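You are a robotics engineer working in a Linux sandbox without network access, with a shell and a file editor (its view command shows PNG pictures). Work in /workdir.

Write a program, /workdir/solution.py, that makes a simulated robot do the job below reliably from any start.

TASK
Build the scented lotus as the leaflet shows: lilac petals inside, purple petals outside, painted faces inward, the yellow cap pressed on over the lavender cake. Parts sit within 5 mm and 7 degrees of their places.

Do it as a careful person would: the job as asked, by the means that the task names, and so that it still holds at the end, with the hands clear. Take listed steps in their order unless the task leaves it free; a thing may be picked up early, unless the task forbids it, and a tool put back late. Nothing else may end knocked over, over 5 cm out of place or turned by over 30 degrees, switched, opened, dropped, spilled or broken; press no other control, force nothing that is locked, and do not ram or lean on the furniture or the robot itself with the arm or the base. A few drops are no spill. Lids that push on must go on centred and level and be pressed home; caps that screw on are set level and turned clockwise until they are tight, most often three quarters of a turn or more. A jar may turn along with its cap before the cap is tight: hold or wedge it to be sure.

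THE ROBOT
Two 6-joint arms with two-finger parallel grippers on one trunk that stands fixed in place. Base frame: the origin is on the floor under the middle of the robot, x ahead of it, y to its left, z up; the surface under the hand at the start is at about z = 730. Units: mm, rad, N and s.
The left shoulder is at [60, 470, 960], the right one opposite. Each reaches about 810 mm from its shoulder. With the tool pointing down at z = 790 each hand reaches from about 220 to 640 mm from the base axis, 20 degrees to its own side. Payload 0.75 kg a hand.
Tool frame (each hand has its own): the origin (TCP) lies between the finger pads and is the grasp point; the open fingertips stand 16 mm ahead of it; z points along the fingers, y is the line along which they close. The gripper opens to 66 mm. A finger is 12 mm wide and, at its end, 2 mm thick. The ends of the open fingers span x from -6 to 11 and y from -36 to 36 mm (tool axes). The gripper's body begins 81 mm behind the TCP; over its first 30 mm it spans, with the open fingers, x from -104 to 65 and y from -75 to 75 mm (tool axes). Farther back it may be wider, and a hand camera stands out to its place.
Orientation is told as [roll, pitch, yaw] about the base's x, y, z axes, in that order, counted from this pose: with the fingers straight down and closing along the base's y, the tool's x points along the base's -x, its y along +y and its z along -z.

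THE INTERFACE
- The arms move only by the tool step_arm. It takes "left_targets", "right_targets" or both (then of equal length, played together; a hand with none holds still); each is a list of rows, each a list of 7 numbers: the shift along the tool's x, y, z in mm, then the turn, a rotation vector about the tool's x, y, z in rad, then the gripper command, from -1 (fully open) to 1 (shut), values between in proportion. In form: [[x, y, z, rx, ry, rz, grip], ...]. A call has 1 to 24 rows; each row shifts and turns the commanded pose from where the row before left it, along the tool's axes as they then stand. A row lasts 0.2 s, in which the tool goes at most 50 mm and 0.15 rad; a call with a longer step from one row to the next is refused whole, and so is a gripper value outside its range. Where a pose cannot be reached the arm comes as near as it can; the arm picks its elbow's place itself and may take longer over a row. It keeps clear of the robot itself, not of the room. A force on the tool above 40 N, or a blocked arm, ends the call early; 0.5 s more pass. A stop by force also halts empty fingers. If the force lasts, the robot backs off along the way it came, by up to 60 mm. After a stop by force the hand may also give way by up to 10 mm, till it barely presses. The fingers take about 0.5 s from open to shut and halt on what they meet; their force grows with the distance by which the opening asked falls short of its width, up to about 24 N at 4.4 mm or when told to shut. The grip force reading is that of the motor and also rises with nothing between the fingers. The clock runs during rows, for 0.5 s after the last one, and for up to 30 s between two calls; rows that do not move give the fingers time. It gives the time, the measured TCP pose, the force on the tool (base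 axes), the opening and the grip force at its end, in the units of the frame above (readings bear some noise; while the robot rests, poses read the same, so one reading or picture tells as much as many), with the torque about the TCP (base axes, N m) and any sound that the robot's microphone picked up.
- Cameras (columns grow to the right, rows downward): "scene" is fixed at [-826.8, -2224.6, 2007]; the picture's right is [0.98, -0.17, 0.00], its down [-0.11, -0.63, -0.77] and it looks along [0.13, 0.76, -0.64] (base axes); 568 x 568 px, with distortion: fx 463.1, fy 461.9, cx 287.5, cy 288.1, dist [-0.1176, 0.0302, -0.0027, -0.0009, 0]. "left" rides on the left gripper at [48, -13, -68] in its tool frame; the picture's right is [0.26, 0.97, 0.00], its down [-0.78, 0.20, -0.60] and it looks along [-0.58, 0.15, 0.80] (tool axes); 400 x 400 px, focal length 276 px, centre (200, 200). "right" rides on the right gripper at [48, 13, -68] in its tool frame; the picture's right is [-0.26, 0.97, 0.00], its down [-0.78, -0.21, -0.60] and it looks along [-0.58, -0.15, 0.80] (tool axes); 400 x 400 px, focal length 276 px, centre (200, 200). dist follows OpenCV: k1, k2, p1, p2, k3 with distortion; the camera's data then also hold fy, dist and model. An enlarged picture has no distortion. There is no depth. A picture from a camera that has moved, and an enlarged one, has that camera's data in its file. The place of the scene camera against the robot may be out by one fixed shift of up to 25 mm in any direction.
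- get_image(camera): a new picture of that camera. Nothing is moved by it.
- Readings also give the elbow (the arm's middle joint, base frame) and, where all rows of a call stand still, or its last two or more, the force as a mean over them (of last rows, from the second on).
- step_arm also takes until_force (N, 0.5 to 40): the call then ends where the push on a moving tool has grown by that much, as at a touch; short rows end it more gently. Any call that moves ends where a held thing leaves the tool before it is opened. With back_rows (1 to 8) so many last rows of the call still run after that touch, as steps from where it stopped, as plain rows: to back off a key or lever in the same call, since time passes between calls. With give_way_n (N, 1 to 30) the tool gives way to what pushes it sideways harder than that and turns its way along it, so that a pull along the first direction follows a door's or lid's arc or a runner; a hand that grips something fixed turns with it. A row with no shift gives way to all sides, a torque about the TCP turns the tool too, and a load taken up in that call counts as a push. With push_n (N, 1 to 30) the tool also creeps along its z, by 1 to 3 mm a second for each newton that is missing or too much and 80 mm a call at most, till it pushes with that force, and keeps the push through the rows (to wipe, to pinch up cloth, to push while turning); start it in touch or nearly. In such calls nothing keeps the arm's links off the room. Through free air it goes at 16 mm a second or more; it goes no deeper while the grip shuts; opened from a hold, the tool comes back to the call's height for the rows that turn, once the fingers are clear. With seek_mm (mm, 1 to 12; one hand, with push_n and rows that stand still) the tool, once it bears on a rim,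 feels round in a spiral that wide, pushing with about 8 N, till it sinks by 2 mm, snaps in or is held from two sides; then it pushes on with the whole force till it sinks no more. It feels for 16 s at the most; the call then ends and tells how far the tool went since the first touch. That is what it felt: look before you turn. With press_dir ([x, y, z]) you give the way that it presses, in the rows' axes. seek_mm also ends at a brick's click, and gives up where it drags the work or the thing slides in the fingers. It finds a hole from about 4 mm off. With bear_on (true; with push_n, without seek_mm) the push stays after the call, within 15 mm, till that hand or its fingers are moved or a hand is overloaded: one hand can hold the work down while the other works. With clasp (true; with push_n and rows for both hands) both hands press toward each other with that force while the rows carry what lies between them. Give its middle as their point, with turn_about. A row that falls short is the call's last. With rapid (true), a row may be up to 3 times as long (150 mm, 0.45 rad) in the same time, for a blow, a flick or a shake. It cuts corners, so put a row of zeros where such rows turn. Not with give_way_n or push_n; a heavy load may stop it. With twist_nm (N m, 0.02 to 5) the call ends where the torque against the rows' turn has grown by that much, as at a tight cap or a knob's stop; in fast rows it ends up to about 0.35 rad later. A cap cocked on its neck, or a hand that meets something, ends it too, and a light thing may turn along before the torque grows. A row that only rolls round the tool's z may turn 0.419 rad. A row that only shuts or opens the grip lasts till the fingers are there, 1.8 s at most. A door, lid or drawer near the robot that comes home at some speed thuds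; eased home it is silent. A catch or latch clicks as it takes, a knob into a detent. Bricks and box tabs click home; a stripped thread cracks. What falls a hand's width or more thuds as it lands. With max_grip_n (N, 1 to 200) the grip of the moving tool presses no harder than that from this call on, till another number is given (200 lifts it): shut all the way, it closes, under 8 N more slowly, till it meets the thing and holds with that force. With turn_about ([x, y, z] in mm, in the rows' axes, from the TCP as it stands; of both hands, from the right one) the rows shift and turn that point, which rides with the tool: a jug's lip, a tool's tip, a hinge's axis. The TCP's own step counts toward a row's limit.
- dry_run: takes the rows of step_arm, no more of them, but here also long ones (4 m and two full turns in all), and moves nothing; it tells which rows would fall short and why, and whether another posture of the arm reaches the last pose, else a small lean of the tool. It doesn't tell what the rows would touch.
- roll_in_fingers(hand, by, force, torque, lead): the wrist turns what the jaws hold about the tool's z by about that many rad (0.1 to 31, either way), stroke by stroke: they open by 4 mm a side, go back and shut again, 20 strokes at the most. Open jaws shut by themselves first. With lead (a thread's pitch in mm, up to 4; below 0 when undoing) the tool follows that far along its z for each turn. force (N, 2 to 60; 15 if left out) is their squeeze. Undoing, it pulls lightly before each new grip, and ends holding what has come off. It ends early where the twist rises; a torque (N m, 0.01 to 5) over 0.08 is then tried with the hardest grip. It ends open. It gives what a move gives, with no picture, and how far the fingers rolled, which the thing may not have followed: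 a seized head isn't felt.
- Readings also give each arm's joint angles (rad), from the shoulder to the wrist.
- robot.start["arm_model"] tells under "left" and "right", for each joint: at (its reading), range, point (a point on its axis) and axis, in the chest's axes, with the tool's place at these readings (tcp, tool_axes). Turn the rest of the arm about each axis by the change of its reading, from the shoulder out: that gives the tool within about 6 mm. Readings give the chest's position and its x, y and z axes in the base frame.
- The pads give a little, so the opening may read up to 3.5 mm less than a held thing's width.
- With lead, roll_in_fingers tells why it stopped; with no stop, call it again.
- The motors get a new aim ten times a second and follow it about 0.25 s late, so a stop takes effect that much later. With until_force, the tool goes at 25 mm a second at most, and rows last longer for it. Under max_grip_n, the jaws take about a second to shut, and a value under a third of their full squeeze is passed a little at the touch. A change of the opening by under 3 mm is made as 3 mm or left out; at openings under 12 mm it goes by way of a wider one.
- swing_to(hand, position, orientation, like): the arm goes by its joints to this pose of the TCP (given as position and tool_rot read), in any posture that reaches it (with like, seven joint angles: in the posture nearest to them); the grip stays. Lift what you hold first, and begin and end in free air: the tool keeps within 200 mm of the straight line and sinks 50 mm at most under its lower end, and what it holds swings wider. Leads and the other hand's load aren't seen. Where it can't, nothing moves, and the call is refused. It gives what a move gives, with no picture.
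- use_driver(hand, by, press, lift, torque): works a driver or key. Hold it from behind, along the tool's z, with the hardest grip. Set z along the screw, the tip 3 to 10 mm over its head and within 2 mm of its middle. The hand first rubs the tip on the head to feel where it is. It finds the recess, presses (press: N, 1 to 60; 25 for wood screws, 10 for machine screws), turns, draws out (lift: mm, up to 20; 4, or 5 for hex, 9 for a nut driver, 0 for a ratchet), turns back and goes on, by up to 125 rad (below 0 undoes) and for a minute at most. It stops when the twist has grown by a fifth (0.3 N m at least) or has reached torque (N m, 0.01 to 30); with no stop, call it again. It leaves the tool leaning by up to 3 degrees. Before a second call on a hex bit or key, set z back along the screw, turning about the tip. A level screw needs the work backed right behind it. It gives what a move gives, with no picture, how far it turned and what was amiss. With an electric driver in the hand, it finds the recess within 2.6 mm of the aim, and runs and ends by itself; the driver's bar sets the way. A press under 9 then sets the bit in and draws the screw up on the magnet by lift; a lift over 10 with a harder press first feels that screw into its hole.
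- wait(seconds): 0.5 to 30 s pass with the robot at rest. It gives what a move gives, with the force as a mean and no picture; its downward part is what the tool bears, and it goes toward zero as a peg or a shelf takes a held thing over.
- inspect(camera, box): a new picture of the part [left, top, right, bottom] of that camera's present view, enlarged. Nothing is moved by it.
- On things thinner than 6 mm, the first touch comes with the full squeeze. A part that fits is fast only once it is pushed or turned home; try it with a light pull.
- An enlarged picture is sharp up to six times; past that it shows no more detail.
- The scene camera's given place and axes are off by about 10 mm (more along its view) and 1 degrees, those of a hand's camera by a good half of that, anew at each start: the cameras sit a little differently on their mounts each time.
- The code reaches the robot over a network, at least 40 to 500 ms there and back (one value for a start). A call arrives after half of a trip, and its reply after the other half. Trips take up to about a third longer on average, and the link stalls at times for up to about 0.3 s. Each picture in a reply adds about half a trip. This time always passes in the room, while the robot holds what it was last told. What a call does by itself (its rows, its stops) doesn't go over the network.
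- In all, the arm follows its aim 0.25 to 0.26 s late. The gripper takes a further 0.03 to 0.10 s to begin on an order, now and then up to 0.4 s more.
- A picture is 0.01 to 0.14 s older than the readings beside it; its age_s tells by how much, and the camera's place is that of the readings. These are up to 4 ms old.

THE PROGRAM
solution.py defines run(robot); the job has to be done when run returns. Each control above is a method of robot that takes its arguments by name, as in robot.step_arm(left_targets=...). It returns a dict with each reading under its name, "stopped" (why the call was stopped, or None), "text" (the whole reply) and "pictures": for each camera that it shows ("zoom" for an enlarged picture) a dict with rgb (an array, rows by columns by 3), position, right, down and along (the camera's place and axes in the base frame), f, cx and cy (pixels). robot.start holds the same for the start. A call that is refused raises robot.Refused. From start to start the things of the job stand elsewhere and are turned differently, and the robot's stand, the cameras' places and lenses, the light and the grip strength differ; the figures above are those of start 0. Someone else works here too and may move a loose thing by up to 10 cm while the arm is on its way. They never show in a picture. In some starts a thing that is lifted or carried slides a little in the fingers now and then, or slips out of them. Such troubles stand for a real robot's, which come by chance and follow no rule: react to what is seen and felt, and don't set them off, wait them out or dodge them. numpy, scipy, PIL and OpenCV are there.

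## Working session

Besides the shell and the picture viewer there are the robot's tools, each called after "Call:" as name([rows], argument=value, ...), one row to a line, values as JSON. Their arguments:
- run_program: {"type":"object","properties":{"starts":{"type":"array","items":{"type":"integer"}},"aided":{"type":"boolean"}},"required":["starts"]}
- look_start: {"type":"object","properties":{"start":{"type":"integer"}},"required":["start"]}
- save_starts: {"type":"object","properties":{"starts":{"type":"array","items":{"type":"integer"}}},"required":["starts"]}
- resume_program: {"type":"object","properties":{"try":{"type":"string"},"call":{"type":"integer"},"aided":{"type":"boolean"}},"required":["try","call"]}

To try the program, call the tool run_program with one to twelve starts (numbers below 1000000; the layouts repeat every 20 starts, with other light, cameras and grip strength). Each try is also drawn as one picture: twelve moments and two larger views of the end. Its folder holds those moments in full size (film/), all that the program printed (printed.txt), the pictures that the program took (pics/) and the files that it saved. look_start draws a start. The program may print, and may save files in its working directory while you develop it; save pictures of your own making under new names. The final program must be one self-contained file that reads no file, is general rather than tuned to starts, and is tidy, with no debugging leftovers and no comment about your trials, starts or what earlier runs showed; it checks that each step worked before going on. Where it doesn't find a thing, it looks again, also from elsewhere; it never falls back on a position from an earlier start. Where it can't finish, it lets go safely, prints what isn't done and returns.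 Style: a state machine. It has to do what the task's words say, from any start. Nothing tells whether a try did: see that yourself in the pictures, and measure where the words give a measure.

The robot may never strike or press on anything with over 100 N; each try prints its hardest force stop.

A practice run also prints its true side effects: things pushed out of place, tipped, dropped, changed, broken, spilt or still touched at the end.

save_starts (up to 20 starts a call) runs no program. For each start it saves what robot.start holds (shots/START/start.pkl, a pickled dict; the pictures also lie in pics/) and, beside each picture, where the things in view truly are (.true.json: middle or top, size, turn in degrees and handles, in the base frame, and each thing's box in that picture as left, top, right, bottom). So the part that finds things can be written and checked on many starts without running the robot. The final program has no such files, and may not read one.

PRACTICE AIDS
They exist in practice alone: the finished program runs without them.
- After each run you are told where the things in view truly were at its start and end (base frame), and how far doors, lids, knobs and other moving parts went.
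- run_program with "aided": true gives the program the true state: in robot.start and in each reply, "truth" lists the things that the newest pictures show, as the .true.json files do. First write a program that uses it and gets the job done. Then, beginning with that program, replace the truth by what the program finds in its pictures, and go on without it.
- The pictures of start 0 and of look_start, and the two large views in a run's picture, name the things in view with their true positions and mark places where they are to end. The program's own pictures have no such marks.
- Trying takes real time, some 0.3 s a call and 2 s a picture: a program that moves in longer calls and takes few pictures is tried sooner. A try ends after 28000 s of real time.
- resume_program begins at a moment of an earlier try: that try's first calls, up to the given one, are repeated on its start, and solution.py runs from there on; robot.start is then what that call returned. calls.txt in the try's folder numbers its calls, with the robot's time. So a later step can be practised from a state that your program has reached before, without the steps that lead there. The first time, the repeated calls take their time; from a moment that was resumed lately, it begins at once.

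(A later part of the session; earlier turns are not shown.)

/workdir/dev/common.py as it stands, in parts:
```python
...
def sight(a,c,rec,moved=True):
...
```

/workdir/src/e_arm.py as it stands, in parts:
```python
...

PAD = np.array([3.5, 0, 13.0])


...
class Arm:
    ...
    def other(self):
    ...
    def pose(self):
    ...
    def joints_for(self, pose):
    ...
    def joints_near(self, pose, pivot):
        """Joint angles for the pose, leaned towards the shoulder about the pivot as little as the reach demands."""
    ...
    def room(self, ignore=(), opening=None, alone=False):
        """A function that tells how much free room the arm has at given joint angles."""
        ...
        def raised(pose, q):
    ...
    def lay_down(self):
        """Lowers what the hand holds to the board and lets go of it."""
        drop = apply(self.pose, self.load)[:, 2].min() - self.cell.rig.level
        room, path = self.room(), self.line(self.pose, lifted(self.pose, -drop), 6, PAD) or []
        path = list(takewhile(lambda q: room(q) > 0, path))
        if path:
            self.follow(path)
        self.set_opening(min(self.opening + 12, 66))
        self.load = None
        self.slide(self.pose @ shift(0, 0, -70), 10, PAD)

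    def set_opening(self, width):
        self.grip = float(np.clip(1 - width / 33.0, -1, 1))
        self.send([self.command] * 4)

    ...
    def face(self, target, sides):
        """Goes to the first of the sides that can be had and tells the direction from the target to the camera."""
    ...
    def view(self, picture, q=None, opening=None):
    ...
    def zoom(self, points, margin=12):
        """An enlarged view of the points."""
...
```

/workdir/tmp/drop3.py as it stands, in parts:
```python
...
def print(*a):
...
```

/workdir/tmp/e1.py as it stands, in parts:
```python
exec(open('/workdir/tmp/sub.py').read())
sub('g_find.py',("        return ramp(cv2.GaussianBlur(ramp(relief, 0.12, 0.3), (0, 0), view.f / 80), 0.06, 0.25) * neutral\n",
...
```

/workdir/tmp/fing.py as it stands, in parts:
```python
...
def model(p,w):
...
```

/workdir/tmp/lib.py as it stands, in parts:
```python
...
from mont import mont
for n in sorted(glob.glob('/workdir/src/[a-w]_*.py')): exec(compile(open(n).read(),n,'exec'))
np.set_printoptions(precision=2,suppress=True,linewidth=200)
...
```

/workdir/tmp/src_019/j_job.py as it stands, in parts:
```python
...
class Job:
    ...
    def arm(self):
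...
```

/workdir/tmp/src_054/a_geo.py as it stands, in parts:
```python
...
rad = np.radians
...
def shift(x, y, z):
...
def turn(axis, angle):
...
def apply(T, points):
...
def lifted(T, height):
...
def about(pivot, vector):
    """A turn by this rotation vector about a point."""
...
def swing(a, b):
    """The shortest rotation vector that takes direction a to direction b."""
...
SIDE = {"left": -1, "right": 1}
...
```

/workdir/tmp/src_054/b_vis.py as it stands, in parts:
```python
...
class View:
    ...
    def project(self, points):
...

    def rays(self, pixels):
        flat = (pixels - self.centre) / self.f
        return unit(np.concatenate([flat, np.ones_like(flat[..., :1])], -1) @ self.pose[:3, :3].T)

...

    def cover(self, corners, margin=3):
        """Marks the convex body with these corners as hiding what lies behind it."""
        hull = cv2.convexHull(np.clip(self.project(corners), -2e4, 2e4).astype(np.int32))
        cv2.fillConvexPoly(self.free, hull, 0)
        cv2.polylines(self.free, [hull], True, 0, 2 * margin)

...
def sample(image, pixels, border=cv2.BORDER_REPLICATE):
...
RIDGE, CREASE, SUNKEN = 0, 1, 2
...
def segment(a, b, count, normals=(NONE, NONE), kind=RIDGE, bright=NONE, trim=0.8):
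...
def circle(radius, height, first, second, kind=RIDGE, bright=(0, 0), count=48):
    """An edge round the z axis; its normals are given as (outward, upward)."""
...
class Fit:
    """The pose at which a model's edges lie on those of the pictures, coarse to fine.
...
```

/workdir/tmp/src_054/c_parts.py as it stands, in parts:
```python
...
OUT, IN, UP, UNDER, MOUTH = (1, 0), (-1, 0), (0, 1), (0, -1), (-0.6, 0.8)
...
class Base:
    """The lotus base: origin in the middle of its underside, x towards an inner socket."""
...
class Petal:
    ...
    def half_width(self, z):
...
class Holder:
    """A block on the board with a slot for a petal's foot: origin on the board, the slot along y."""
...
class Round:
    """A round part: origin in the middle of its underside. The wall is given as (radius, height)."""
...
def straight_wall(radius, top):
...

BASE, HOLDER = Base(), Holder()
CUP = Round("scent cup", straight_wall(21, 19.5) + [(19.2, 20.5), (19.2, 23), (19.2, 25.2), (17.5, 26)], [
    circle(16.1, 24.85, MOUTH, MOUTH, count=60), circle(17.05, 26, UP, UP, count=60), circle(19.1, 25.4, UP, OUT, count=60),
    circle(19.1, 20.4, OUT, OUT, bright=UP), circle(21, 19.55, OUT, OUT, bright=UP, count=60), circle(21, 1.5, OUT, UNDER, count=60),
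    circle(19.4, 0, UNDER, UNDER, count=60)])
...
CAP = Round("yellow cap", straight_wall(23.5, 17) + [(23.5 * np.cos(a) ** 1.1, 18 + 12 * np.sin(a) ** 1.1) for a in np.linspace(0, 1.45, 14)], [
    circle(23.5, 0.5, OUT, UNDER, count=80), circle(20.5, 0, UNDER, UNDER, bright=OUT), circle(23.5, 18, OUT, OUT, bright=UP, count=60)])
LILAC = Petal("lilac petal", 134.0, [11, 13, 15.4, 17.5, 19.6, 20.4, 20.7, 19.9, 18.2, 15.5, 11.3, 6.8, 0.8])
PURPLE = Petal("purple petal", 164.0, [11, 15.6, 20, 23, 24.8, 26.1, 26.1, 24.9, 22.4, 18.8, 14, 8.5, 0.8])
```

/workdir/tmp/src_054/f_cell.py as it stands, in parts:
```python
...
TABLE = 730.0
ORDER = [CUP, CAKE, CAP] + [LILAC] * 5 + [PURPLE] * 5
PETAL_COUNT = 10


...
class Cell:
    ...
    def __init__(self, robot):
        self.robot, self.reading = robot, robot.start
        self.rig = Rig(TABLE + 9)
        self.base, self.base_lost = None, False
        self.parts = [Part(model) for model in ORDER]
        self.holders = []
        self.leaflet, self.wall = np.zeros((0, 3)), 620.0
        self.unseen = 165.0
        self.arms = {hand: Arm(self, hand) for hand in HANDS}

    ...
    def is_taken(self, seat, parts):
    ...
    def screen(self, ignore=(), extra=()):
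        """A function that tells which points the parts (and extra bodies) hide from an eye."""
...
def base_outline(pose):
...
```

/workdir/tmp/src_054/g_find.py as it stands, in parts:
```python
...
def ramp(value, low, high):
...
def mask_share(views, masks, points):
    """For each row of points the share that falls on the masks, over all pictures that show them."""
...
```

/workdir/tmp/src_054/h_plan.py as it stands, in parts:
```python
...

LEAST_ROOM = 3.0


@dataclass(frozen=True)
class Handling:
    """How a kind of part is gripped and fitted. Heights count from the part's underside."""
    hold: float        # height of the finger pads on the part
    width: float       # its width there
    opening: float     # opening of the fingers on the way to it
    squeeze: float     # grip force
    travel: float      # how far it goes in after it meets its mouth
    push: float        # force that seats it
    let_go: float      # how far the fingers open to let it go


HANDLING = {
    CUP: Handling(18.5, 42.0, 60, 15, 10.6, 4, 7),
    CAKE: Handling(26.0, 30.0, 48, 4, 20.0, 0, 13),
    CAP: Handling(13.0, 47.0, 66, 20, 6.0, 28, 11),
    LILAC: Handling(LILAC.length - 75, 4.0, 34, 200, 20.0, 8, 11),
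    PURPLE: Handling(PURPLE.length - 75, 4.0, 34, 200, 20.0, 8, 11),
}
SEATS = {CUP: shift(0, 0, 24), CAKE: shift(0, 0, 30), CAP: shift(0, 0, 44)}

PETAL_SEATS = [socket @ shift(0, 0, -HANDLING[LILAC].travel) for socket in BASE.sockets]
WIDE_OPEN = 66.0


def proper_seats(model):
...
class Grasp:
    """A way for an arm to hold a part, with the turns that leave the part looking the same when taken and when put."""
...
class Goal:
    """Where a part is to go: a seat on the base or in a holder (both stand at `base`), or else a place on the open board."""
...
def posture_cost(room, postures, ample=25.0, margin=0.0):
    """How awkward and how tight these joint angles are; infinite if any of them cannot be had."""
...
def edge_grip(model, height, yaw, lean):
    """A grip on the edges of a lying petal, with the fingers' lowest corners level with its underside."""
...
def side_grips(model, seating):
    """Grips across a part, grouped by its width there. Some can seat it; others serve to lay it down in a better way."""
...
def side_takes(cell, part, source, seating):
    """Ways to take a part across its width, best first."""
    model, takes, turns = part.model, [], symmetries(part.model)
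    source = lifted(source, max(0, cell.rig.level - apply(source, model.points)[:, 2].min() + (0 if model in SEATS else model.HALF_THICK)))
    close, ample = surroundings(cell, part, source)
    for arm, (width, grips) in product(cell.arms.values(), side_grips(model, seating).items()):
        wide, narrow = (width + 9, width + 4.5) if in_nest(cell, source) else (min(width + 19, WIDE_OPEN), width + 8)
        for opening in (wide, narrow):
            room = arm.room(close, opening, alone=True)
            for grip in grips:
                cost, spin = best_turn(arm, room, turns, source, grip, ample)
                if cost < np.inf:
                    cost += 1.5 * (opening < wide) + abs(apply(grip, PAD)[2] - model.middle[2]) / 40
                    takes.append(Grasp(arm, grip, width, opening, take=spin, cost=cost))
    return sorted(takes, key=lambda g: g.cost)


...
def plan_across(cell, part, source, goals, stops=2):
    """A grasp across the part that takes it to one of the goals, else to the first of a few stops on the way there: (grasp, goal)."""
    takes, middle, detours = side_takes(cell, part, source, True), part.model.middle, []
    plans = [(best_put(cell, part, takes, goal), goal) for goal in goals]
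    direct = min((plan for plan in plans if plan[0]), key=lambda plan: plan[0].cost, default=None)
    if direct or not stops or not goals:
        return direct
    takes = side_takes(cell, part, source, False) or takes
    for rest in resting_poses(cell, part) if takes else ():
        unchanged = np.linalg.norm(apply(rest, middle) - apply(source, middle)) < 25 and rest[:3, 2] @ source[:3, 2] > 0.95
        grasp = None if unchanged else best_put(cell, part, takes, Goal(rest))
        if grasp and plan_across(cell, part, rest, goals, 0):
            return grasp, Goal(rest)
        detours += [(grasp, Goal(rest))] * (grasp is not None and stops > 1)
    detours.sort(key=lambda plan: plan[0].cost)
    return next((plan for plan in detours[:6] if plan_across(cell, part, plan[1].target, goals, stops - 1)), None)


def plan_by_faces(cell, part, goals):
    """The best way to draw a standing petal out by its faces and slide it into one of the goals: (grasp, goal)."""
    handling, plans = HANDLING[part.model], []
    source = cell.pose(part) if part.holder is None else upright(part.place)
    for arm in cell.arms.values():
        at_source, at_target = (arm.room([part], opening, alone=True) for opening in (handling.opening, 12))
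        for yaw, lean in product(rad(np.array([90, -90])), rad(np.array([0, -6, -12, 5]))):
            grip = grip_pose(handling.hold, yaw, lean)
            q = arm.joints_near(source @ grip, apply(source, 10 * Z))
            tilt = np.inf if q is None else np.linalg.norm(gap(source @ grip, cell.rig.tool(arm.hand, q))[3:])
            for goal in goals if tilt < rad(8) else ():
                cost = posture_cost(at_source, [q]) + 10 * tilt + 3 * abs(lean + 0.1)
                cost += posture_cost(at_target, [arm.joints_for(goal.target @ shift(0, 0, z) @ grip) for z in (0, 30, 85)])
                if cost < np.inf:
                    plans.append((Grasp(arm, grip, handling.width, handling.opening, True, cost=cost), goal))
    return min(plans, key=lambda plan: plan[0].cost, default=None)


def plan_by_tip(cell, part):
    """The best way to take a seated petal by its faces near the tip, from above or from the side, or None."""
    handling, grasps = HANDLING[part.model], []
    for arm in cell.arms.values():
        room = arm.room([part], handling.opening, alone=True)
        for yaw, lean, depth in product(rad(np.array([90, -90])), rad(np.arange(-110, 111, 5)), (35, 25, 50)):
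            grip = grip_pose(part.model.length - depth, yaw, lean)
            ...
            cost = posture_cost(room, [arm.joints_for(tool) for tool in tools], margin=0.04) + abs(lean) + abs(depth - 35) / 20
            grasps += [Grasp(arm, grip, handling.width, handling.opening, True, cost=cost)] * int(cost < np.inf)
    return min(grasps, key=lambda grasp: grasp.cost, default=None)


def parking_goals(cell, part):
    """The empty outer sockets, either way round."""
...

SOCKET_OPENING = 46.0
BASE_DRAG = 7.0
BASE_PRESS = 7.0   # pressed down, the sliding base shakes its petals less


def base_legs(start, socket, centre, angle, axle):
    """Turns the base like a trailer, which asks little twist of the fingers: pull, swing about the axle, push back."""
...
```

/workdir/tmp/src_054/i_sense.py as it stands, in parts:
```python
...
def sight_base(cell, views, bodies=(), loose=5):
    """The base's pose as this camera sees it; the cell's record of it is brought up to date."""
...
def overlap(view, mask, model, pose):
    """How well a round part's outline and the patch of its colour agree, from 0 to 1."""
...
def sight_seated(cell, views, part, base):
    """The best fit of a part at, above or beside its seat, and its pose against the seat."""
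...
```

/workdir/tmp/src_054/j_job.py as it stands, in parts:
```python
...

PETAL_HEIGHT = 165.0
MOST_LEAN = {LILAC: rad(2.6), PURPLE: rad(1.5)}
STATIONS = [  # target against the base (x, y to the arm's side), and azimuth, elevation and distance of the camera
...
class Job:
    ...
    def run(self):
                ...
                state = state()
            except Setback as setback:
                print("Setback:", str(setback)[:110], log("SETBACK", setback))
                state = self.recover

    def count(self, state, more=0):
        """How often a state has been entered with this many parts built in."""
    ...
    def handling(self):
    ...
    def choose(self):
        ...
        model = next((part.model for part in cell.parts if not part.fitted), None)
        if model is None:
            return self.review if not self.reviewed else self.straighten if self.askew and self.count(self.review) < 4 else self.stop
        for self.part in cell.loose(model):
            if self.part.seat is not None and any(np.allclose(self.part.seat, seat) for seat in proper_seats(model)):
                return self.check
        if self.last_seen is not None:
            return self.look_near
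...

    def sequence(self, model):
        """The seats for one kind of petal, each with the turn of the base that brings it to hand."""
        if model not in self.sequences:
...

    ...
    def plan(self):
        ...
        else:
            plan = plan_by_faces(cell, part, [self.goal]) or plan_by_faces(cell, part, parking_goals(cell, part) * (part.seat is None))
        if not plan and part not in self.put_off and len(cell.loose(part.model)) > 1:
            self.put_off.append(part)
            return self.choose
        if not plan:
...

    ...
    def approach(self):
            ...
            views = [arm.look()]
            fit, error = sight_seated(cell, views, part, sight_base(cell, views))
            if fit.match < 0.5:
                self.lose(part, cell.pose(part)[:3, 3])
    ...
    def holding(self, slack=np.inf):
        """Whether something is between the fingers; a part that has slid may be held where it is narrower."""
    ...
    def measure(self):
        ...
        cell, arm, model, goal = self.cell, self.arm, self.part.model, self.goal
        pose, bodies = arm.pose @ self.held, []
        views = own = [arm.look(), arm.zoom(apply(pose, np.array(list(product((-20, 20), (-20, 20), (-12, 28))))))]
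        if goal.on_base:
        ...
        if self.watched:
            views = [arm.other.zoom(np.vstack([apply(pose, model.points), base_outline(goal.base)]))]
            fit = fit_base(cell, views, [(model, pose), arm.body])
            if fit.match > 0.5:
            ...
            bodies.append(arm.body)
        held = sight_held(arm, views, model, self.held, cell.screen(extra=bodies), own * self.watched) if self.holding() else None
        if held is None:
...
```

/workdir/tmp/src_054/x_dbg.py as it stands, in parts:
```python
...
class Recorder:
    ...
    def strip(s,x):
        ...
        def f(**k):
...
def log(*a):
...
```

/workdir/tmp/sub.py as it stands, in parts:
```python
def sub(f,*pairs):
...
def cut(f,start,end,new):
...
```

```bash
cd /workdir && cat src/i_sense.py; sed -n 296,306p src/j_job.py
```

```text
# ------------------------------------------------------------------ seeing

def spread_about(pivot, pose, axes, sizes):
    """Covariance of a pose that may shift along, and turn about, the given axes through a pivot."""
    carry = np.block([[axes, -skew(pose[:3, 3] - pivot) @ axes], [np.zeros((3, 3)), axes]])
    return carry @ np.diag(np.square(sizes)) @ carry.T


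def level_pose(pose, level):
    return shift(pose[0, 3], pose[1, 3], level) @ turn(Z, heading(pose[:, 0]))


def base_spread(view, pose, loose):
    return about_eye(view, pose, 2.5, 0.008) + np.diag([loose ** 2, loose ** 2, 0, 0, 0, (loose / 80) ** 2])


def same_way(pose, before):
    """Of the five poses in which the base looks the same, the one turned least from the one before."""
    return pose @ turn(Z, rad(72) * round(wrap(heading(before[:, 0]) - heading(pose[:, 0])) / rad(72)))


def fit_base(cell, views, bodies=(), loose=5):
    """The fit of the base near its known pose; the parts and the given bodies may hide some of it."""
    hidden = cell.screen(extra=bodies)
    fit = Fit(views[:1], BASE, cell.base, base_spread(views[0], cell.base, loose), [loose, 0.7 * loose, 4, 3, 2, 1.5, 1], hidden, 1.5)
    fit = Fit(views, BASE, fit.pose, base_spread(views[0], fit.pose, 2), [1, 0.7, 0.5, 0.35], hidden, 1.5)
    log("base", fit.match, fit.count, gap(cell.base, fit.pose) * [1, 1, 1, 57, 57, 57])
    return fit


def sight_base(cell, views, bodies=(), loose=5):
    """The base's pose as this camera sees it; the cell's record of it is brought up to date."""
    fit = fit_base(cell, views, bodies, loose)
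    cell.base_lost = fit.match < 0.5
    if cell.base_lost:
        raise Setback("the base is not where it was")
    cell.base = level_pose(fit.pose, cell.rig.level)
    return fit.pose


class Panorama:
    """Pairs of a wide and a close view from several sides, newest first, all set to agree on where the base stands."""

    def __init__(self, cell):
        self.cell, self.views, self.base = cell, [], None

    def add(self, arm, points):
        pair = [arm.look(), arm.zoom(points)]
        base = sight_base(self.cell, pair)
        for view in self.views:
            view.pose = base @ inverse(self.base) @ view.pose
        self.views, self.base = pair + self.views, base


def evidence(fit):
    return (fit.match - 0.4) * np.sqrt(fit.count)


def sight_held(arm, views, model, held, hidden, edge_on=()):
    """The pose of the held part in the tool frame, or None if it does not show.

    The fingers keep a petal in their plane, so only edge-on views may tell how it stands out of it."""
    tool, flat = arm.pose, isinstance(model, Petal)
    sizes = [3, 0.6, 3, 0.02, 0.05, 0.02] if flat else [2, 0.4, 2.5, 0.02, 0.05, 0.02]

    def refine(pictures, guess, scales, sizes):
        return Fit(pictures, model, guess, spread_about(apply(tool, PAD), guess, tool[:3, :3], sizes), scales, hidden, 4)

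    def attempt(across, along, twist):
        guess, loose = tool @ shift(across, 0, along) @ about(PAD, twist * Y) @ held, [4, 0.05, 4, 0.001, 0.06, 0.001] if edge_on else sizes
        return refine(views, refine(views[:1], guess, [3, 2, 1.5, 1, 0.7], loose).pose, [1, 0.7, 0.5], loose)

    best = attempt(0, 0, 0)
    move = gap(held, inverse(tool) @ best.pose)
    log("held", best.match, best.count, move * [1, 1, 1, 57, 57, 57])
    if best.match < 0.7 or np.linalg.norm(move[:3]) > 5 or np.linalg.norm(move[3:]) > 0.06:
        slips = product((0, -8, 8), (0, 10, -10, 20, 32, 44), (0, -0.15, 0.15, -0.35, 0.35)) if flat else \
            product((0, -5, 5), (0, 6), (0, -0.2, 0.2, -0.4, 0.4, -0.65, 0.65))
        best = max((attempt(*slip) for slip in slips), key=evidence)
        log("held again", best.match, best.count, gap(held, inverse(tool) @ best.pose) * [1, 1, 1, 57, 57, 57])
    final = refine([*views, *edge_on], best.pose, [1.5, 1, 0.7, 0.5, 0.3][0 if edge_on else 2:], sizes)
    log("held final", final.match, final.count, gap(inverse(tool) @ best.pose, inverse(tool) @ final.pose) * [1, 1, 1, 57, 57, 57])
    return inverse(tool) @ final.pose if min(best.match, final.match - 0.05) > 0.4 else None


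def squared(model, pose):
    """A loose part's pose, made plumb or level where it nearly is."""
    axis = pose[:3, 2 if model in SEATS else 0]
    ideal = max((Z, -Z, unit(axis * [1, 1, 0])), key=lambda way: way @ axis)
    return about(apply(pose, model.middle), swing(axis, ideal)) @ pose if ideal @ axis > np.cos(rad(8 if model in SEATS else 6.5)) else pose


def overlap(view, mask, model, pose):
    """How well a round part's outline and the patch of its colour agree, from 0 to 1."""
    body = np.zeros(mask.shape, np.float32)
    cv2.fillConvexPoly(body, cv2.convexHull(view.project(apply(pose, model.skin[..., :3].reshape(-1, 3))).round().astype(np.int32)), 1)
    return (body * mask * view.free).sum() / ((np.maximum(body, mask) * view.free).sum() + 1)


def sight_posture(cell, views, part, middle):
    """The fit of a round part that stands or lies in any way near a point."""
    model, hidden, fits = part.model, cell.screen([part]), []
    masks = [colour_mask(view, model) for view in views]
    rings = ((90, 1), (65, 6), (33, 9), (0, 12), (-40, 8), (-89, 1))
    for axis in (direction(2 * np.pi * k / count, rad(elevation)) for elevation, count in rings for k in range(count)):
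        guess = frame(rotation(swing(Z, axis)), middle - axis * model.length / 2)
        fit = Fit(views, model, guess, spread_about(middle, guess, np.eye(3), [6] * 3 + [0.15] * 3), [4, 3, 2, 1.5, 1, 0.7], hidden, 4)
        fit.shape = np.mean([overlap(view, mask, model, fit.pose) for view, mask in zip(views, masks)])
        fits.append(fit)
    fits.sort(key=lambda fit: -fit.match - fit.shape * (model is not CUP))
    log("posture", *[(f.match, f.shape, f.count, f.pose[:3, 2]) for f in fits[:6]])
    return fits[0]


def sight_loose(cell, views, part):
    """The fit of a part that stands or lies near its known pose on the board."""
    middle, tilt = apply(part.place, part.model.middle), 0.015 if part.place[2, 2] > 0.999 else 0.05
    spread = spread_about(middle, part.place, np.eye(3), [5, 5, 2.5, tilt, tilt, tilt])
    fit = Fit(views[:1], part.model, part.place, spread, [3, 2.5, 2, 1.5, 1, 0.7], cell.screen([part]), 3)
    return Fit(views, part.model, fit.pose, spread, [1, 0.7, 0.5], cell.screen([part]), 3)


def sight_stand(cell, views, part):
    """The best fit of a petal together with its holder, and the petal's seat in it."""
    holder, hidden = cell.holders[part.holder], cell.screen([part])
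    back = turn(Z, np.pi * (holder[:3, 0] @ part.place[:3, 0] < 0))
    options = [(Fit(views, stand, holder @ back @ shift(x, y, 0), [6, 6, 2, 0.012, 0.012, 0.08], [3, 2, 1.5, 1], hidden, 3), stand.seat)
               for stand in (Stand(part.model, lean) for lean in (-0.1, -0.05, 0, 0.05, 0.1))
               for x, y in product((0, -7, 7, -14, 14), (0, -9, 9))]
    return max(options, key=lambda option: evidence(option[0]))


def sight_holder(cell, views, index, bodies):
    """The pose of an empty holder as this camera sees it."""
    pose, hidden = cell.holders[index], cell.screen(extra=bodies)
    fits = [Fit(views, HOLDER, pose @ shift(x, y, 0), [4, 4, 2, 0.01, 0.01, 0.05], [3, 2, 1.5, 1, 0.7, 0.5], hidden, 2)
            for x, y in product((0, -5, 5), repeat=2)]
    fit = max(fits, key=evidence)
    log("holder", fit.match, fit.count, gap(pose, fit.pose) * [1, 1, 1, 57, 57, 57])
    if fit.match < 0.5:
        raise Setback("the holder is not where it was")
    return fit.pose


def looks_empty(view, seat, hidden):
    """Whether the picture shows the green of the base where a petal in this seat would leave its socket."""
    sight = unit(apply(inverse(seat), view.eye))
    points = apply(seat, np.array(list(product([2 * np.sign(sight[0])], (-6, -3, 0, 3, 6), (21, 23, 25)))))
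    points = points[view.shows(points) & ~hidden(points, view.eye)]
    return abs(sight[0]) > 0.35 and len(points) > 5 and sample(greenness(view), view.project(points)).mean() > 0.5


def sight_seated(cell, views, part, base):
    """The best fit of a part at, above or beside its seat, and its pose against the seat."""
    seat, hidden, fits = base @ part.seat, cell.screen([part], [(BASE, base)]), []
    offsets = [(0, 0, rise) for rise in np.arange(0, HANDLING[part.model].travel + 2, 4.0)]
    if part.model not in SEATS and looks_empty(views[1 % len(views)], seat, hidden):
        offsets = product((-9, 9), (-5, 0, 5), (-6, 0))
    for offset in offsets:
        guess = seat @ shift(*offset)
        spread = spread_about(apply(guess, 10 * Z), guess, seat[:3, :3], [0.7, 0.7, 3, 0.05, 0.05, 0.03])
        fit = Fit(views[:1], part.model, guess, spread, [3, 2, 1.5, 1], hidden, 3)
        fit = Fit(views, part.model, fit.pose, spread, [1, 0.7, 0.5], hidden, 3)
        fits.append((fit.match - 0.002 * max(offset[2], 0), fit))
    best = max(fits, key=lambda entry: entry[0])[1]
    log("seated", part.model.name, best.match, best.count, gap(np.eye(4), inverse(seat) @ best.pose) * [1, 1, 1, 57, 57, 57])
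    return best, inverse(seat) @ best.pose


def sight_lean(cell, views, part, base):
    """The angle by which a seated petal leans to one side."""
    seat, pivot = base @ part.seat, 10 * Z
    spread = spread_about(apply(seat, pivot), seat, seat[:3, :3], [0.3, 0.3, 1, 0.04, 0.02, 0.02])
    fit = Fit(views, part.model, seat @ about(pivot, 0.055 * Y), spread, [3, 2, 1.5, 1, 0.7, 0.5], cell.screen([part], [(BASE, base)]), 3)
    middle = apply(inverse(seat) @ fit.pose, part.model.middle) - pivot
    log("lean", part.model.name, round(heading(seat[:, 0]) * 57.3), fit.match, fit.count, middle)
    return np.arctan2(-middle[1], middle[2]) if fit.match > 0.55 else 0.0


def is_home(model, error, slack=1.0):
    """Whether a part that stands so against its seat sits home."""
    return np.hypot(*error[:2, 3]) < 3.5 * slack and error[2, 3] < (2 if model is CAP else 3.6) * slack and error[2, 2] > np.cos(rad(5.5) * slack)


def petal_agreement(cell, view, base):
    """How well the petals built in would cover petal colour in the picture if the base stood so, in coarse steps."""
    points = [apply(base @ part.seat, part.model.points) for part in cell.riders() if part.model not in SEATS]
    return round(6 * mask_share([view], [colour_mask(view, LILAC)], np.vstack(points)[None])[0]) if points else 0


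def showing(views, model, pose):
    return [view for view in views if view.shows(apply(pose, model.points)).mean() > 0.6]


def find_petals(cell, views, grid):
    """Models and poses of the petals that stand in holders, the surest first."""
    found = []
    for model, pose, score in standing_candidates(views, grid):
        seen = showing(views, model, pose)
        fit = Fit(seen, model, pose, [8, 8, 2, 0.06, 0.06, 0.3], [5, 4, 3, 2, 1.5, 1], contrast=3)
        if fit.match > 0.48 and np.linalg.norm((fit.pose - cell.base)[:2, 3]) > BASE.RADIUS + 20:
            painted = sum(mask_share([view], [colour_mask(view, model)], apply(fit.pose, model.points)[None])[0] *
                          unit(fit.pose[:3, 3] - view.eye) for view in seen)
            found.append((score + 2 * fit.match, model, fit.pose @ turn(Z, np.pi * (painted @ fit.pose[:3, 0] < 0))))
    found.sort(key=lambda f: -f[0])
    chosen = []
    for _, model, pose in found:
        if all(np.linalg.norm((pose - other)[:2, 3]) > 30 for _, other in chosen):
            chosen.append((model, pose))
    return chosen


def find_fallen(cell, views, model, grid):
    """The pose of a petal that lies on the board or is propped up on something, or None."""
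    fits = []
    for view, (other, pose) in product(views, cell.standing()):
        view.cover(apply(pose, other.points))
    for pose in fallen_candidates(views, model, grid):
        middle = apply(pose, model.middle)
        for end, tilt in product((0, np.pi), (0, -0.2, 0.2)):
            guess = about(middle, end * Z) @ about(middle, tilt * pose[:3, 1]) @ pose
            spread = spread_about(middle, guess, np.eye(3), [8, 8, 6, 0.12, 0.12, 0.12])
            fits.append(Fit(views, model, guess, spread, [5, 4, 3, 2, 1.5, 1, 0.7], contrast=3))
    log("fallen", *[(f.match, f.count, apply(f.pose, model.middle), f.pose[:3, 0]) for f in sorted(fits, key=lambda f: -f.match)[:3]])
    best = max(fits, key=evidence, default=None)
    return squared(model, best.pose) if best and best.match > 0.55 else None
        part.place, part.seat = squared(model, fit.pose), None
        if model is CAKE and part.place[2, 2] < 0:
            part.place = part.place @ about(model.middle, np.pi * Y)
        log("examined", apply(part.place, model.middle), part.place[:3, 2], middle)
        if is_home(model, inverse(self.goal.target) @ part.place) and self.count(self.examine) % 2 == 0:
            part.place, part.seat = None, self.goal.seat
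            return self.check
        return self.plan

    # ----- turning the base
```

```bash
cd /workdir && grep -l Traceback runs/*/trace.txt | tr '\n' ' '; python3 - <<'E'
exec(open('tmp/sub.py').read())
sub('h_plan.py',
('''    opening: float     # opening of the fingers on the way to it
''',''),
('Handling(18.5, 42.0, 60, 15,','Handling(18.5, 42.0, 15,'),
('Handling(26.0, 30.0, 48, 4,','Handling(26.0, 30.0, 4,'),
('Handling(13.0, 47.0, 66, 20,','Handling(13.0, 47.0, 20,'),
('Handling(LILAC.length - 75, 4.0, 34, 200,','Handling(LILAC.length - 75, 4.0, 200,'),
('Handling(PURPLE.length - 75, 4.0, 34, 200,','Handling(PURPLE.length - 75, 4.0, 200,'),
('''44)}


PETAL_SEATS''','''44)}
PETAL_SEATS'''),
('''WIDE_OPEN = 66.0
''',''),
('''LEAST_ROOM = 3.0
''','''LEAST_ROOM = 3.0
PETAL_OPENING, SOCKET_OPENING = 34.0, 46.0
BASE_DRAG = 7.0    # force with which the base is drawn over the board
BASE_PRESS = 7.0   # pressed down, the sliding base shakes its petals less
'''),
('''SOCKET_OPENING = 46.0
BASE_DRAG = 7.0
BASE_PRESS = 7.0   # pressed down, the sliding base shakes its petals less


def''','def'),
('for opening in (handling.opening, 12))','for opening in (PETAL_OPENING, 12))'),
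('Grasp(arm, grip, handling.width, handling.opening, True, cost=cost), goal))','Grasp(arm, grip, handling.width, PETAL_OPENING, True, cost=cost), goal))'),
('room = arm.room([part], handling.opening, alone=True)','room = arm.room([part], PETAL_OPENING, alone=True)'),
('''            grasps += [Grasp(arm, grip, handling.width, handling.opening, True, cost=cost)] * int(cost < np.inf)
''','''            if cost < np.inf:
                grasps.append(Grasp(arm, grip, HANDLING[part.model].width, PETAL_OPENING, True, cost=cost))
'''),
('''    handling, grasps = HANDLING[part.model], []
''','''    grasps = []
'''),
('''        detours += [(grasp, Goal(rest))] * (grasp is not None and stops > 1)
''','''        if grasp and stops > 1:
            detours.append((grasp, Goal(rest)))
'''))
sub('e_arm.py',('''PAD = np.array([3.5, 0, 13.0])
''','''PAD = np.array([3.5, 0, 13.0])   # where the fingertips bear on a part, in the tool frame
WIDE_OPEN = 66.0
'''),('min(self.opening + 12, 66)','min(self.opening + 12, WIDE_OPEN)'),('1 - width / 33.0','1 - 2 * width / WIDE_OPEN'))
sub('i_sense.py',('''        fit.shape = np.mean([overlap(view, mask, model, fit.pose) for view, mask in zip(views, masks)])
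        fits.append(fit)
    fits.sort(key=lambda fit: -fit.match - fit.shape * (model is not CUP))
    log("posture", *[(f.match, f.shape, f.count, f.pose[:3, 2]) for f in fits[:6]])
    return fits[0]
''','''        shape = np.mean([overlap(view, mask, model, fit.pose) for view, mask in zip(views, masks)])
        fits.append((fit.match + shape * (model is not CUP), fit))
    log("posture", *[(s, f.match, f.count, f.pose[:3, 2]) for s, f in sorted(fits, key=lambda e: -e[0])[:6]])
    return max(fits, key=lambda entry: entry[0])[1]
'''))
sub('j_job.py',('''            except Setback as setback:
                print("Setback:", str(setback)[:110], log("SETBACK", setback))
''','''            except (Setback, self.cell.robot.Refused, np.linalg.LinAlgError) as setback:
                log("SETBACK", setback)
                print("Setback:", str(setback)[:110])
'''),('''PETAL_HEIGHT = 165.0
''',''))
sub('f_cell.py',('PETAL_COUNT = 10\n','PETAL_COUNT, PETAL_HEIGHT = 10, 165.0\n'),('self.unseen = 165.0','self.unseen = PETAL_HEIGHT   # the hands keep above this while tall things may stand unseen'))
E
cat > tmp/final.py <<'E'
import glob,re,ast,builtins
src='\n\n'.join(open(f).read().strip('\n')+'\n' for f in sorted(glob.glob('/workdir/src/[a-w]_*.py')))
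lines=[l for l in src.split('\n') if not re.match(r'\s*log\(',l)]
src=re.sub(r'\n{4,}','\n\n\n','\n'.join(lines)).rstrip()+'\n'
tree=ast.parse(src)
assert not re.search(r'(?<![\w.])log\(',src)
open('/workdir/tmp/final_solution.py','w').write(src)
loads={n.id for n in ast.walk(tree) if isinstance(n,ast.Name) and isinstance(n.ctx,ast.Load)}
attrs={n.attr for n in ast.walk(tree) if isinstance(n,ast.Attribute) and isinstance(n.ctx,ast.Load)}
for n in ast.walk(tree):
    if isinstance(n,(ast.FunctionDef,ast.ClassDef)) and n.name not in loads|attrs and not n.name.startswith('__'): print('unused def',n.name)
    if isinstance(n,ast.Attribute) and isinstance(n.ctx,ast.Store) and n.attr not in attrs: print('unused attr',n.attr)
    if isinstance(n,ast.FunctionDef):
        L={m.id for m in ast.walk(n) if isinstance(m,ast.Name) and isinstance(m.ctx,ast.Load)}
        for m in ast.walk(n):
            if isinstance(m,ast.Name) and isinstance(m.ctx,ast.Store) and m.id not in L and m.id!='_': print('unused local',n.name,m.id)
        for a in n.args.args:
            if a.arg not in L and a.arg!='self': print('unused arg',n.name,a.arg)
for n in tree.body:
    if isinstance(n,ast.Assign):
        for m in ast.walk(n):
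            if isinstance(m,ast.Name) and isinstance(m.ctx,ast.Store) and m.id not in loads: print('unused const',m.id)
stores={n.id for n in ast.walk(tree) if isinstance(n,ast.Name) and isinstance(n.ctx,ast.Store)}|{n.name for n in ast.walk(tree) if isinstance(n,(ast.FunctionDef,ast.ClassDef,ast.ExceptHandler))}|{n.arg for n in ast.walk(tree) if isinstance(n,ast.arg)}|{a.asname or a.name for n in ast.walk(tree) if isinstance(n,(ast.Import,ast.ImportFrom)) for a in n.names}
print('undefined',loads-stores-set(dir(builtins)))
print(len(src.split('\n')),'lines; over 140:',sum(len(l)>140 for l in src.split('\n')),'over 120:',sum(len(l)>120 for l in src.split('\n')))
E
python3 tmp/final.py; cat tmp/smoke.py
```

```text
runs/011_start1/trace.txt runs/019_start107/trace.txt runs/019_start109/trace.txt runs/019_start111/trace.txt runs/019_start112/trace.txt runs/027_start151/trace.txt runs/050_start120/trace.txt runs/050_start121/trace.txt runs/050_start122/trace.txt runs/050_start123/trace.txt runs/050_start125/trace.txt runs/050_start132/trace.txt unused def hit_level
unused arg edges eye
unused local approach error
undefined set()
2477 lines; over 140: 10 over 120: 90
exec(open('tmp/lib.py').read())
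import time
for run in sys.argv[1:] or ['049_start128']:
  for k,j in snaps(run):
    if k[1] in('plan',):
        j.shots=[]; j.__dict__.setdefault('put_off',[]); t=time.time(); n=j.plan().__name__
        print(k[0],j.part.model.name[:4],n,j.grasp and (j.grasp.arm.hand[0],round(float(j.grasp.cost),1),j.grasp.opening),round(time.time()-t),end=' | ')
```

```bash
cd /workdir && grep -n "hit_level" -r src tmp/lib.py | head; for r in 011_start1 019_start107 027_start151 050_start120; do tail -n 3 runs/$r/trace.txt | head -2; done; awk 'length>135{print FILENAME":"FNR": "$0}' src/[a-w]_*.py | grep -v " log(" 
```

```text
src/b_vis.py:28:    def hit_level(self, pixels, height):
           ^^^^^^^^^^^^^^^
TypeError: Value after * must be an iterable, not NoneType
                ~~~^^^^^^^^^^^^^^^^^^^^^^^^^^^^^^^^^^^^^^^^^^^^^^^^^^^^^^^^^^^
ValueError: min() iterable argument is empty
                 ~~~~~~~~~^^^^^^^^^^^^^^
_pickle.PicklingError: Can't pickle <class '<run_path>.Job'>: import of module '<run_path>' failed
                                                                             ^^^^^^^^^^^
AttributeError: 'Round' object has no attribute 'waist'
src/c_parts.py:150:             rows += [segment(*top, count, (Z, out)), segment(*feet, count, (out, Z), CREASE), segment(*mouth, count, (Z, Z), bright=out)]
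src/c_parts.py:215: CAP = Round("yellow cap", straight_wall(23.5, 17) + [(23.5 * np.cos(a) ** 1.1, 18 + 12 * np.sin(a) ** 1.1) for a in np.linspace(0, 1.45, 14)], [
src/c_parts.py:216:     circle(23.5, 0.5, OUT, UNDER, count=80), circle(20.5, 0, UNDER, UNDER, bright=OUT), circle(23.5, 18, OUT, OUT, bright=UP, count=60)])
src/e_arm.py:231:             straight = [self.joints_near(p, p[:3, 3]) for p in (lifted(pose, 70), pose @ shift(0, 0, -70), lifted(pose, 150), pose @ shift(0, 0, -130))]
src/e_arm.py:236:         options = [[start, *a, *via, *b[::-1], goal] for a, via, b in product(raised(*ends[0][:2]), ([], detour), raised(*ends[1][:2]))]
src/e_arm.py:324:         sides = [(towards + rad(a), rad(e), d) for d in distances for e in elevations for a in (0, 35, -35, 70, -70, 105, -105, 140, -140)]
src/g_find.py:25:         neutral = ramp(-np.abs(red - 0.04), -0.22, -0.14) * ramp(-np.abs(blue + 0.08), -0.28, -0.18) * ramp(white, 0.3, 0.4) * view.free
src/g_find.py:66:         inner, outer = (sample(mask, view.project(middles[shown])[:, None] + r * size) for r in (0.6 * model.radius, 1.2 * model.radius + 9))
src/g_find.py:92:     inner, outer = (np.array([mask_share(views, masks, spots[:, None] + apply(T, points)) for T in turns]) for points in (inside, outside))
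src/h_plan.py:124:         return {2 * model.half_width(z): [edge_grip(model, z, yaw, rad(lean)) for yaw in (0, np.pi) for lean in leans] for z in heights}
src/h_plan.py:143:     source = lifted(source, max(0, cell.rig.level - apply(source, model.points)[:, 2].min() + (0 if model in SEATS else model.HALF_THICK)))
src/h_plan.py:243:     return [Goal(seat @ turn(Z, way), cell.base) for seat in proper_seats(PURPLE) if not cell.is_taken(seat, others) for way in (0, np.pi)]
src/h_plan.py:250:     grasps = [Grasp(arm, grip, width, width) for arm in cell.arms.values() for width, grips in side_grips(part.model, True).items() for grip in grips]
src/h_plan.py:292:                     cost += posture_cost(sweeping, [arm.joints_for(tool) for tool in [*tools, tools[-1] @ shift(0, 0, -45)]], margin=0.06)
src/i_sense.py:72:         guess, loose = tool @ shift(across, 0, along) @ about(PAD, twist * Y) @ held, [4, 0.05, 4, 0.001, 0.06, 0.001] if edge_on else sizes
src/i_sense.py:92:     return about(apply(pose, model.middle), swing(axis, ideal)) @ pose if ideal @ axis > np.cos(rad(8 if model in SEATS else 6.5)) else pose
src/i_sense.py:128:     options = [(Fit(views, stand, holder @ back @ shift(x, y, 0), [6, 6, 2, 0.012, 0.012, 0.08], [3, 2, 1.5, 1], hidden, 3), stand.seat)
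src/i_sense.py:175:     fit = Fit(views, part.model, seat @ about(pivot, 0.055 * Y), spread, [3, 2, 1.5, 1, 0.7, 0.5], cell.screen([part], [(BASE, base)]), 3)
src/i_sense.py:183:     return np.hypot(*error[:2, 3]) < 3.5 * slack and error[2, 3] < (2 if model is CAP else 3.6) * slack and error[2, 2] > np.cos(rad(5.5) * slack)
src/j_job.py:103:         self.part = min(cell.loose(model), key=lambda part: (part in self.put_off, part.holder is not None, np.linalg.norm(cell.pose(part)[:2, 3])))
src/j_job.py:117:             self.sequences[model] = [(PETAL_SEATS[(handy + 2 * step) % 10], -rad(72) * step) for step in range(5)][::1 if model is LILAC else -1]
src/j_job.py:145:         near = [(np.linalg.norm((part.place[:3, 3] - spot)[:2]), part) for part in cell.parts if part.holder is not None and part is not self.part]
src/j_job.py:171:                 arm.face(np.array([450, -SIDE[arm.hand] * 60 * self.count(self.calibrate), TABLE]), [(np.pi, rad(70), d) for d in (420, 360)])
src/j_job.py:205:                 sides = [(side * rad(azimuth + 20 * (tries // 2)), rad(elevation - e), distance - d) for e in (0, 6, 12) for d in (0, 40, 80)]
```

```bash
cd /workdir && python3 - <<'E'
exec(open('tmp/sub.py').read())
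cut('b_vis.py','    def rays(self, pixels):','    def cover(self','')
sub('c_parts.py',
('''            rows += [segment(*top, count, (Z, out)), segment(*feet, count, (out, Z), CREASE), segment(*mouth, count, (Z, Z), bright=out)]
''','''            rows += [segment(*top, count, (Z, out)), segment(*feet, count, (out, Z), CREASE),
                     segment(*mouth, count, (Z, Z), bright=out)]
'''),
('''CAP = Round("yellow cap", straight_wall(23.5, 17) + [(23.5 * np.cos(a) ** 1.1, 18 + 12 * np.sin(a) ** 1.1) for a in np.linspace(0, 1.45, 14)], [
    circle(23.5, 0.5, OUT, UNDER, count=80), circle(20.5, 0, UNDER, UNDER, bright=OUT), circle(23.5, 18, OUT, OUT, bright=UP, count=60)])
''','''CAP = Round("yellow cap", straight_wall(23.5, 17) + dome(23.5, 18, 12), [
    circle(23.5, 0.5, OUT, UNDER, count=80), circle(20.5, 0, UNDER, UNDER, bright=OUT),
    circle(23.5, 18, OUT, OUT, bright=UP, count=60)])
'''),
('''BASE, HOLDER = Base(), Holder()
''','''def dome(radius, foot, height):
    return [(radius * np.cos(a) ** 1.1, foot + height * np.sin(a) ** 1.1) for a in np.linspace(0, 1.45, 14)]


BASE, HOLDER = Base(), Holder()
'''))
sub('e_arm.py',
('''            straight = [self.joints_near(p, p[:3, 3]) for p in (lifted(pose, 70), pose @ shift(0, 0, -70), lifted(pose, 150), pose @ shift(0, 0, -130))]
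''','''            ways_out = lifted(pose, 70), pose @ shift(0, 0, -70), lifted(pose, 150), pose @ shift(0, 0, -130)
            straight = [self.joints_near(p, p[:3, 3]) for p in ways_out]
'''),
('''        options = [[start, *a, *via, *b[::-1], goal] for a, via, b in product(raised(*ends[0][:2]), ([], detour), raised(*ends[1][:2]))]
''','''        leaving, arriving = (raised(pose, q) for pose, q, _ in ends)
        options = [[start, *a, *via, *b[::-1], goal] for a, via, b in product(leaving, ([], detour), arriving)]
'''),
('''        sides = [(towards + rad(a), rad(e), d) for d in distances for e in elevations for a in (0, 35, -35, 70, -70, 105, -105, 140, -140)]
''','''        asides = 0, 35, -35, 70, -70, 105, -105, 140, -140
        sides = [(towards + rad(a), rad(e), d) for d, e, a in product(distances, elevations, asides)]
'''))
sub('g_find.py',
('''        neutral = ramp(-np.abs(red - 0.04), -0.22, -0.14) * ramp(-np.abs(blue + 0.08), -0.28, -0.18) * ramp(white, 0.3, 0.4) * view.free
''','''        neutral = ramp(-np.abs(red - 0.04), -0.22, -0.14) * ramp(-np.abs(blue + 0.08), -0.28, -0.18)
        neutral = neutral * ramp(white, 0.3, 0.4) * view.free
'''),
('''        inner, outer = (sample(mask, view.project(middles[shown])[:, None] + r * size) for r in (0.6 * model.radius, 1.2 * model.radius + 9))
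''','''        pixels = view.project(middles[shown])[:, None]
        inner, outer = (sample(mask, pixels + r * size) for r in (0.6 * model.radius, 1.2 * model.radius + 9))
'''),
('''    inner, outer = (np.array([mask_share(views, masks, spots[:, None] + apply(T, points)) for T in turns]) for points in (inside, outside))
''','''    inner, outer = (np.array([mask_share(views, masks, spots[:, None] + apply(T, points)) for T in turns])
                    for points in (inside, outside))
'''))
sub('h_plan.py',
('''        return {2 * model.half_width(z): [edge_grip(model, z, yaw, rad(lean)) for yaw in (0, np.pi) for lean in leans] for z in heights}
''','''        return {2 * model.half_width(z): [edge_grip(model, z, *way) for way in product((0, np.pi), rad(leans))] for z in heights}
'''),
('''    source = lifted(source, max(0, cell.rig.level - apply(source, model.points)[:, 2].min() + (0 if model in SEATS else model.HALF_THICK)))
''','''    underside = apply(source, model.points)[:, 2].min() - (0 if model in SEATS else model.HALF_THICK)
    source = lifted(source, max(0, cell.rig.level - underside))
'''),
('''    return [Goal(seat @ turn(Z, way), cell.base) for seat in proper_seats(PURPLE) if not cell.is_taken(seat, others) for way in (0, np.pi)]
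''','''    empty = [seat for seat in proper_seats(PURPLE) if not cell.is_taken(seat, others)]
    return [Goal(seat @ turn(Z, way), cell.base) for seat in empty for way in (0, np.pi)]
'''),
('''    grasps = [Grasp(arm, grip, width, width) for arm in cell.arms.values() for width, grips in side_grips(part.model, True).items() for grip in grips]
''','''    grasps = [Grasp(arm, grip, width, width) for arm in cell.arms.values()
              for width, grips in side_grips(part.model, True).items() for grip in grips]
'''),
('''                    cost += posture_cost(sweeping, [arm.joints_for(tool) for tool in [*tools, tools[-1] @ shift(0, 0, -45)]], margin=0.06)
''','''                    tools.append(tools[-1] @ shift(0, 0, -45))
                    cost += posture_cost(sweeping, [arm.joints_for(tool) for tool in tools], margin=0.06)
'''))
sub('i_sense.py',
('''        guess, loose = tool @ shift(across, 0, along) @ about(PAD, twist * Y) @ held, [4, 0.05, 4, 0.001, 0.06, 0.001] if edge_on else sizes
''','''        guess = tool @ shift(across, 0, along) @ about(PAD, twist * Y) @ held
        loose = [4, 0.05, 4, 0.001, 0.06, 0.001] if edge_on else sizes
'''),
('''    return about(apply(pose, model.middle), swing(axis, ideal)) @ pose if ideal @ axis > np.cos(rad(8 if model in SEATS else 6.5)) else pose
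''','''    nearly = ideal @ axis > np.cos(rad(8 if model in SEATS else 6.5))
    return about(apply(pose, model.middle), swing(axis, ideal)) @ pose if nearly else pose
'''),
('''    options = [(Fit(views, stand, holder @ back @ shift(x, y, 0), [6, 6, 2, 0.012, 0.012, 0.08], [3, 2, 1.5, 1], hidden, 3), stand.seat)
''','''    spread = [6, 6, 2, 0.012, 0.012, 0.08]
    options = [(Fit(views, stand, holder @ back @ shift(x, y, 0), spread, [3, 2, 1.5, 1], hidden, 3), stand.seat)
'''),
('''    fit = Fit(views, part.model, seat @ about(pivot, 0.055 * Y), spread, [3, 2, 1.5, 1, 0.7, 0.5], cell.screen([part], [(BASE, base)]), 3)
''','''    fit = Fit(views, part.model, seat @ about(pivot, 0.055 * Y), spread, [3, 2, 1.5, 1, 0.7, 0.5], hidden, 3)
'''),
('''    seat, pivot = base @ part.seat, 10 * Z
''','''    seat, pivot, hidden = base @ part.seat, 10 * Z, cell.screen([part], [(BASE, base)])
'''),
('''    return np.hypot(*error[:2, 3]) < 3.5 * slack and error[2, 3] < (2 if model is CAP else 3.6) * slack and error[2, 2] > np.cos(rad(5.5) * slack)
''','''    aside, rise, tilt = np.hypot(*error[:2, 3]), error[2, 3], np.arccos(np.clip(error[2, 2], -1, 1))
    return aside < 3.5 * slack and rise < (2 if model is CAP else 3.6) * slack and tilt < rad(5.5) * slack
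'''))
sub('j_job.py',
('''        self.part = min(cell.loose(model), key=lambda part: (part in self.put_off, part.holder is not None, np.linalg.norm(cell.pose(part)[:2, 3])))
''','''        self.part = min(cell.loose(model), key=self.precedence)
'''),
('''    def sequence(self, model):
''','''    def precedence(self, part):
        """Petals that are out of their holders come first, then the nearest; those put off come last."""
        return part in self.put_off, part.holder is not None, np.linalg.norm(self.cell.pose(part)[:2, 3])

    def sequence(self, model):
'''),
('''            self.sequences[model] = [(PETAL_SEATS[(handy + 2 * step) % 10], -rad(72) * step) for step in range(5)][::1 if model is LILAC else -1]
''','''            steps = range(5) if model is LILAC else reversed(range(5))
            self.sequences[model] = [(PETAL_SEATS[(handy + 2 * step) % 10], -rad(72) * step) for step in steps]
'''),
('''        near = [(np.linalg.norm((part.place[:3, 3] - spot)[:2]), part) for part in cell.parts if part.holder is not None and part is not self.part]
''','''        standing = [part for part in cell.parts if part.holder is not None and part is not self.part]
        near = [(np.linalg.norm((part.place[:3, 3] - spot)[:2]), part) for part in standing]
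'''),
('''                arm.face(np.array([450, -SIDE[arm.hand] * 60 * self.count(self.calibrate), TABLE]), [(np.pi, rad(70), d) for d in (420, 360)])
''','''                ahead = np.array([450, -SIDE[arm.hand] * 60 * self.count(self.calibrate), TABLE])
                arm.face(ahead, [(np.pi, rad(70), d) for d in (420, 360)])
'''),
('''                sides = [(side * rad(azimuth + 20 * (tries // 2)), rad(elevation - e), distance - d) for e in (0, 6, 12) for d in (0, 40, 80)]
''','''                around = side * rad(azimuth + 20 * (tries // 2))
                sides = [(around, rad(elevation - e), distance - d) for e in (0, 6, 12) for d in (0, 40, 80)]
'''),
('''            fit, error = sight_seated(cell, views, part, sight_base(cell, views))
            if fit.match < 0.5:''','''            fit, _ = sight_seated(cell, views, part, sight_base(cell, views))
            if fit.match < 0.5:'''),
('''        if model is None:
            return self.review if not self.reviewed else self.straighten if self.askew and self.count(self.review) < 4 else self.stop
''','''        if model is None and not self.reviewed:
            return self.review
        if model is None:
            return self.straighten if self.askew and self.count(self.review) < 4 else self.stop
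'''),
('''        for self.part in cell.loose(model):
            if self.part.seat is not None and any(np.allclose(self.part.seat, seat) for seat in proper_seats(model)):
                return self.check
''','''        for part in cell.loose(model):
            if part.seat is not None and any(np.allclose(part.seat, seat) for seat in proper_seats(model)):
                self.part = part
                return self.check
'''),
('''            plan = plan_by_faces(cell, part, [self.goal]) or plan_by_faces(cell, part, parking_goals(cell, part) * (part.seat is None))
''','''            plan = plan_by_faces(cell, part, [self.goal])
            if not plan and part.seat is None:
                plan = plan_by_faces(cell, part, parking_goals(cell, part))
'''),
('own * self.watched) if self.holding() else None','edge_on) if self.holding() else None'),
('''        pose, bodies = arm.pose @ self.held, []
''','''        pose, bodies, edge_on = arm.pose @ self.held, [], []
'''),
('''            views = [arm.other.zoom(np.vstack([apply(pose, model.points), base_outline(goal.base)]))]
''','''            views, edge_on = [arm.other.zoom(np.vstack([apply(pose, model.points), base_outline(goal.base)]))], own
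'''),
)
s=open('src/a_geo.py').read()
open('src/a_geo.py','w').write('''"""Builds the scented lotus: cup, lavender cake and cap in the middle, then the lilac and the purple petals.

The hand cameras calibrate both arms on the base and find the parts by fitting their outlines. Each part is measured
in the hand, fitted and checked by sight. The base is turned to bring each socket to hand, and ends as it stood.
The state machine is the class Job at the end of the file. Units are mm, rad and N.
"""

'''+s)
E
grep -n "\.rays(" src/*.py; python3 tmp/final.py; ./build.sh; python3 tmp/smoke.py 054_start214
```

```text
unused arg edges eye
undefined set()
2509 lines; over 140: 0 over 120: 64
2605 solution.py
56 scen approach ('l', 3.7, 61.0) 4 | 97 lave make_room ('l', 3.7, 61.0) 1 | 140 lave approach ('l', 6.7, 49.0) 0 | 177 yell approach ('r', 4.0, 66.0) 2 | 201 lila approach ('l', 0.4, 34.0) 0 | 250 lila approach ('l', 0.7, 34.0) 0 | 301 lila approach ('l', 0.8, 34.0) 0 | 351 lila approach ('l', 0.8, 34.0) 0 | 401 lila approach ('l', 0.4, 34.0) 0 | 438 purp approach ('r', 2.8, 34.0) 0 | 494 purp approach ('r', 2.6, 34.0) 0 | 546 purp approach ('r', 2.4, 34.0) 0 | 600 purp approach ('r', 2.5, 34.0) 0 | 667 purp approach ('r', 1.1, 34.0) 0 | 
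```

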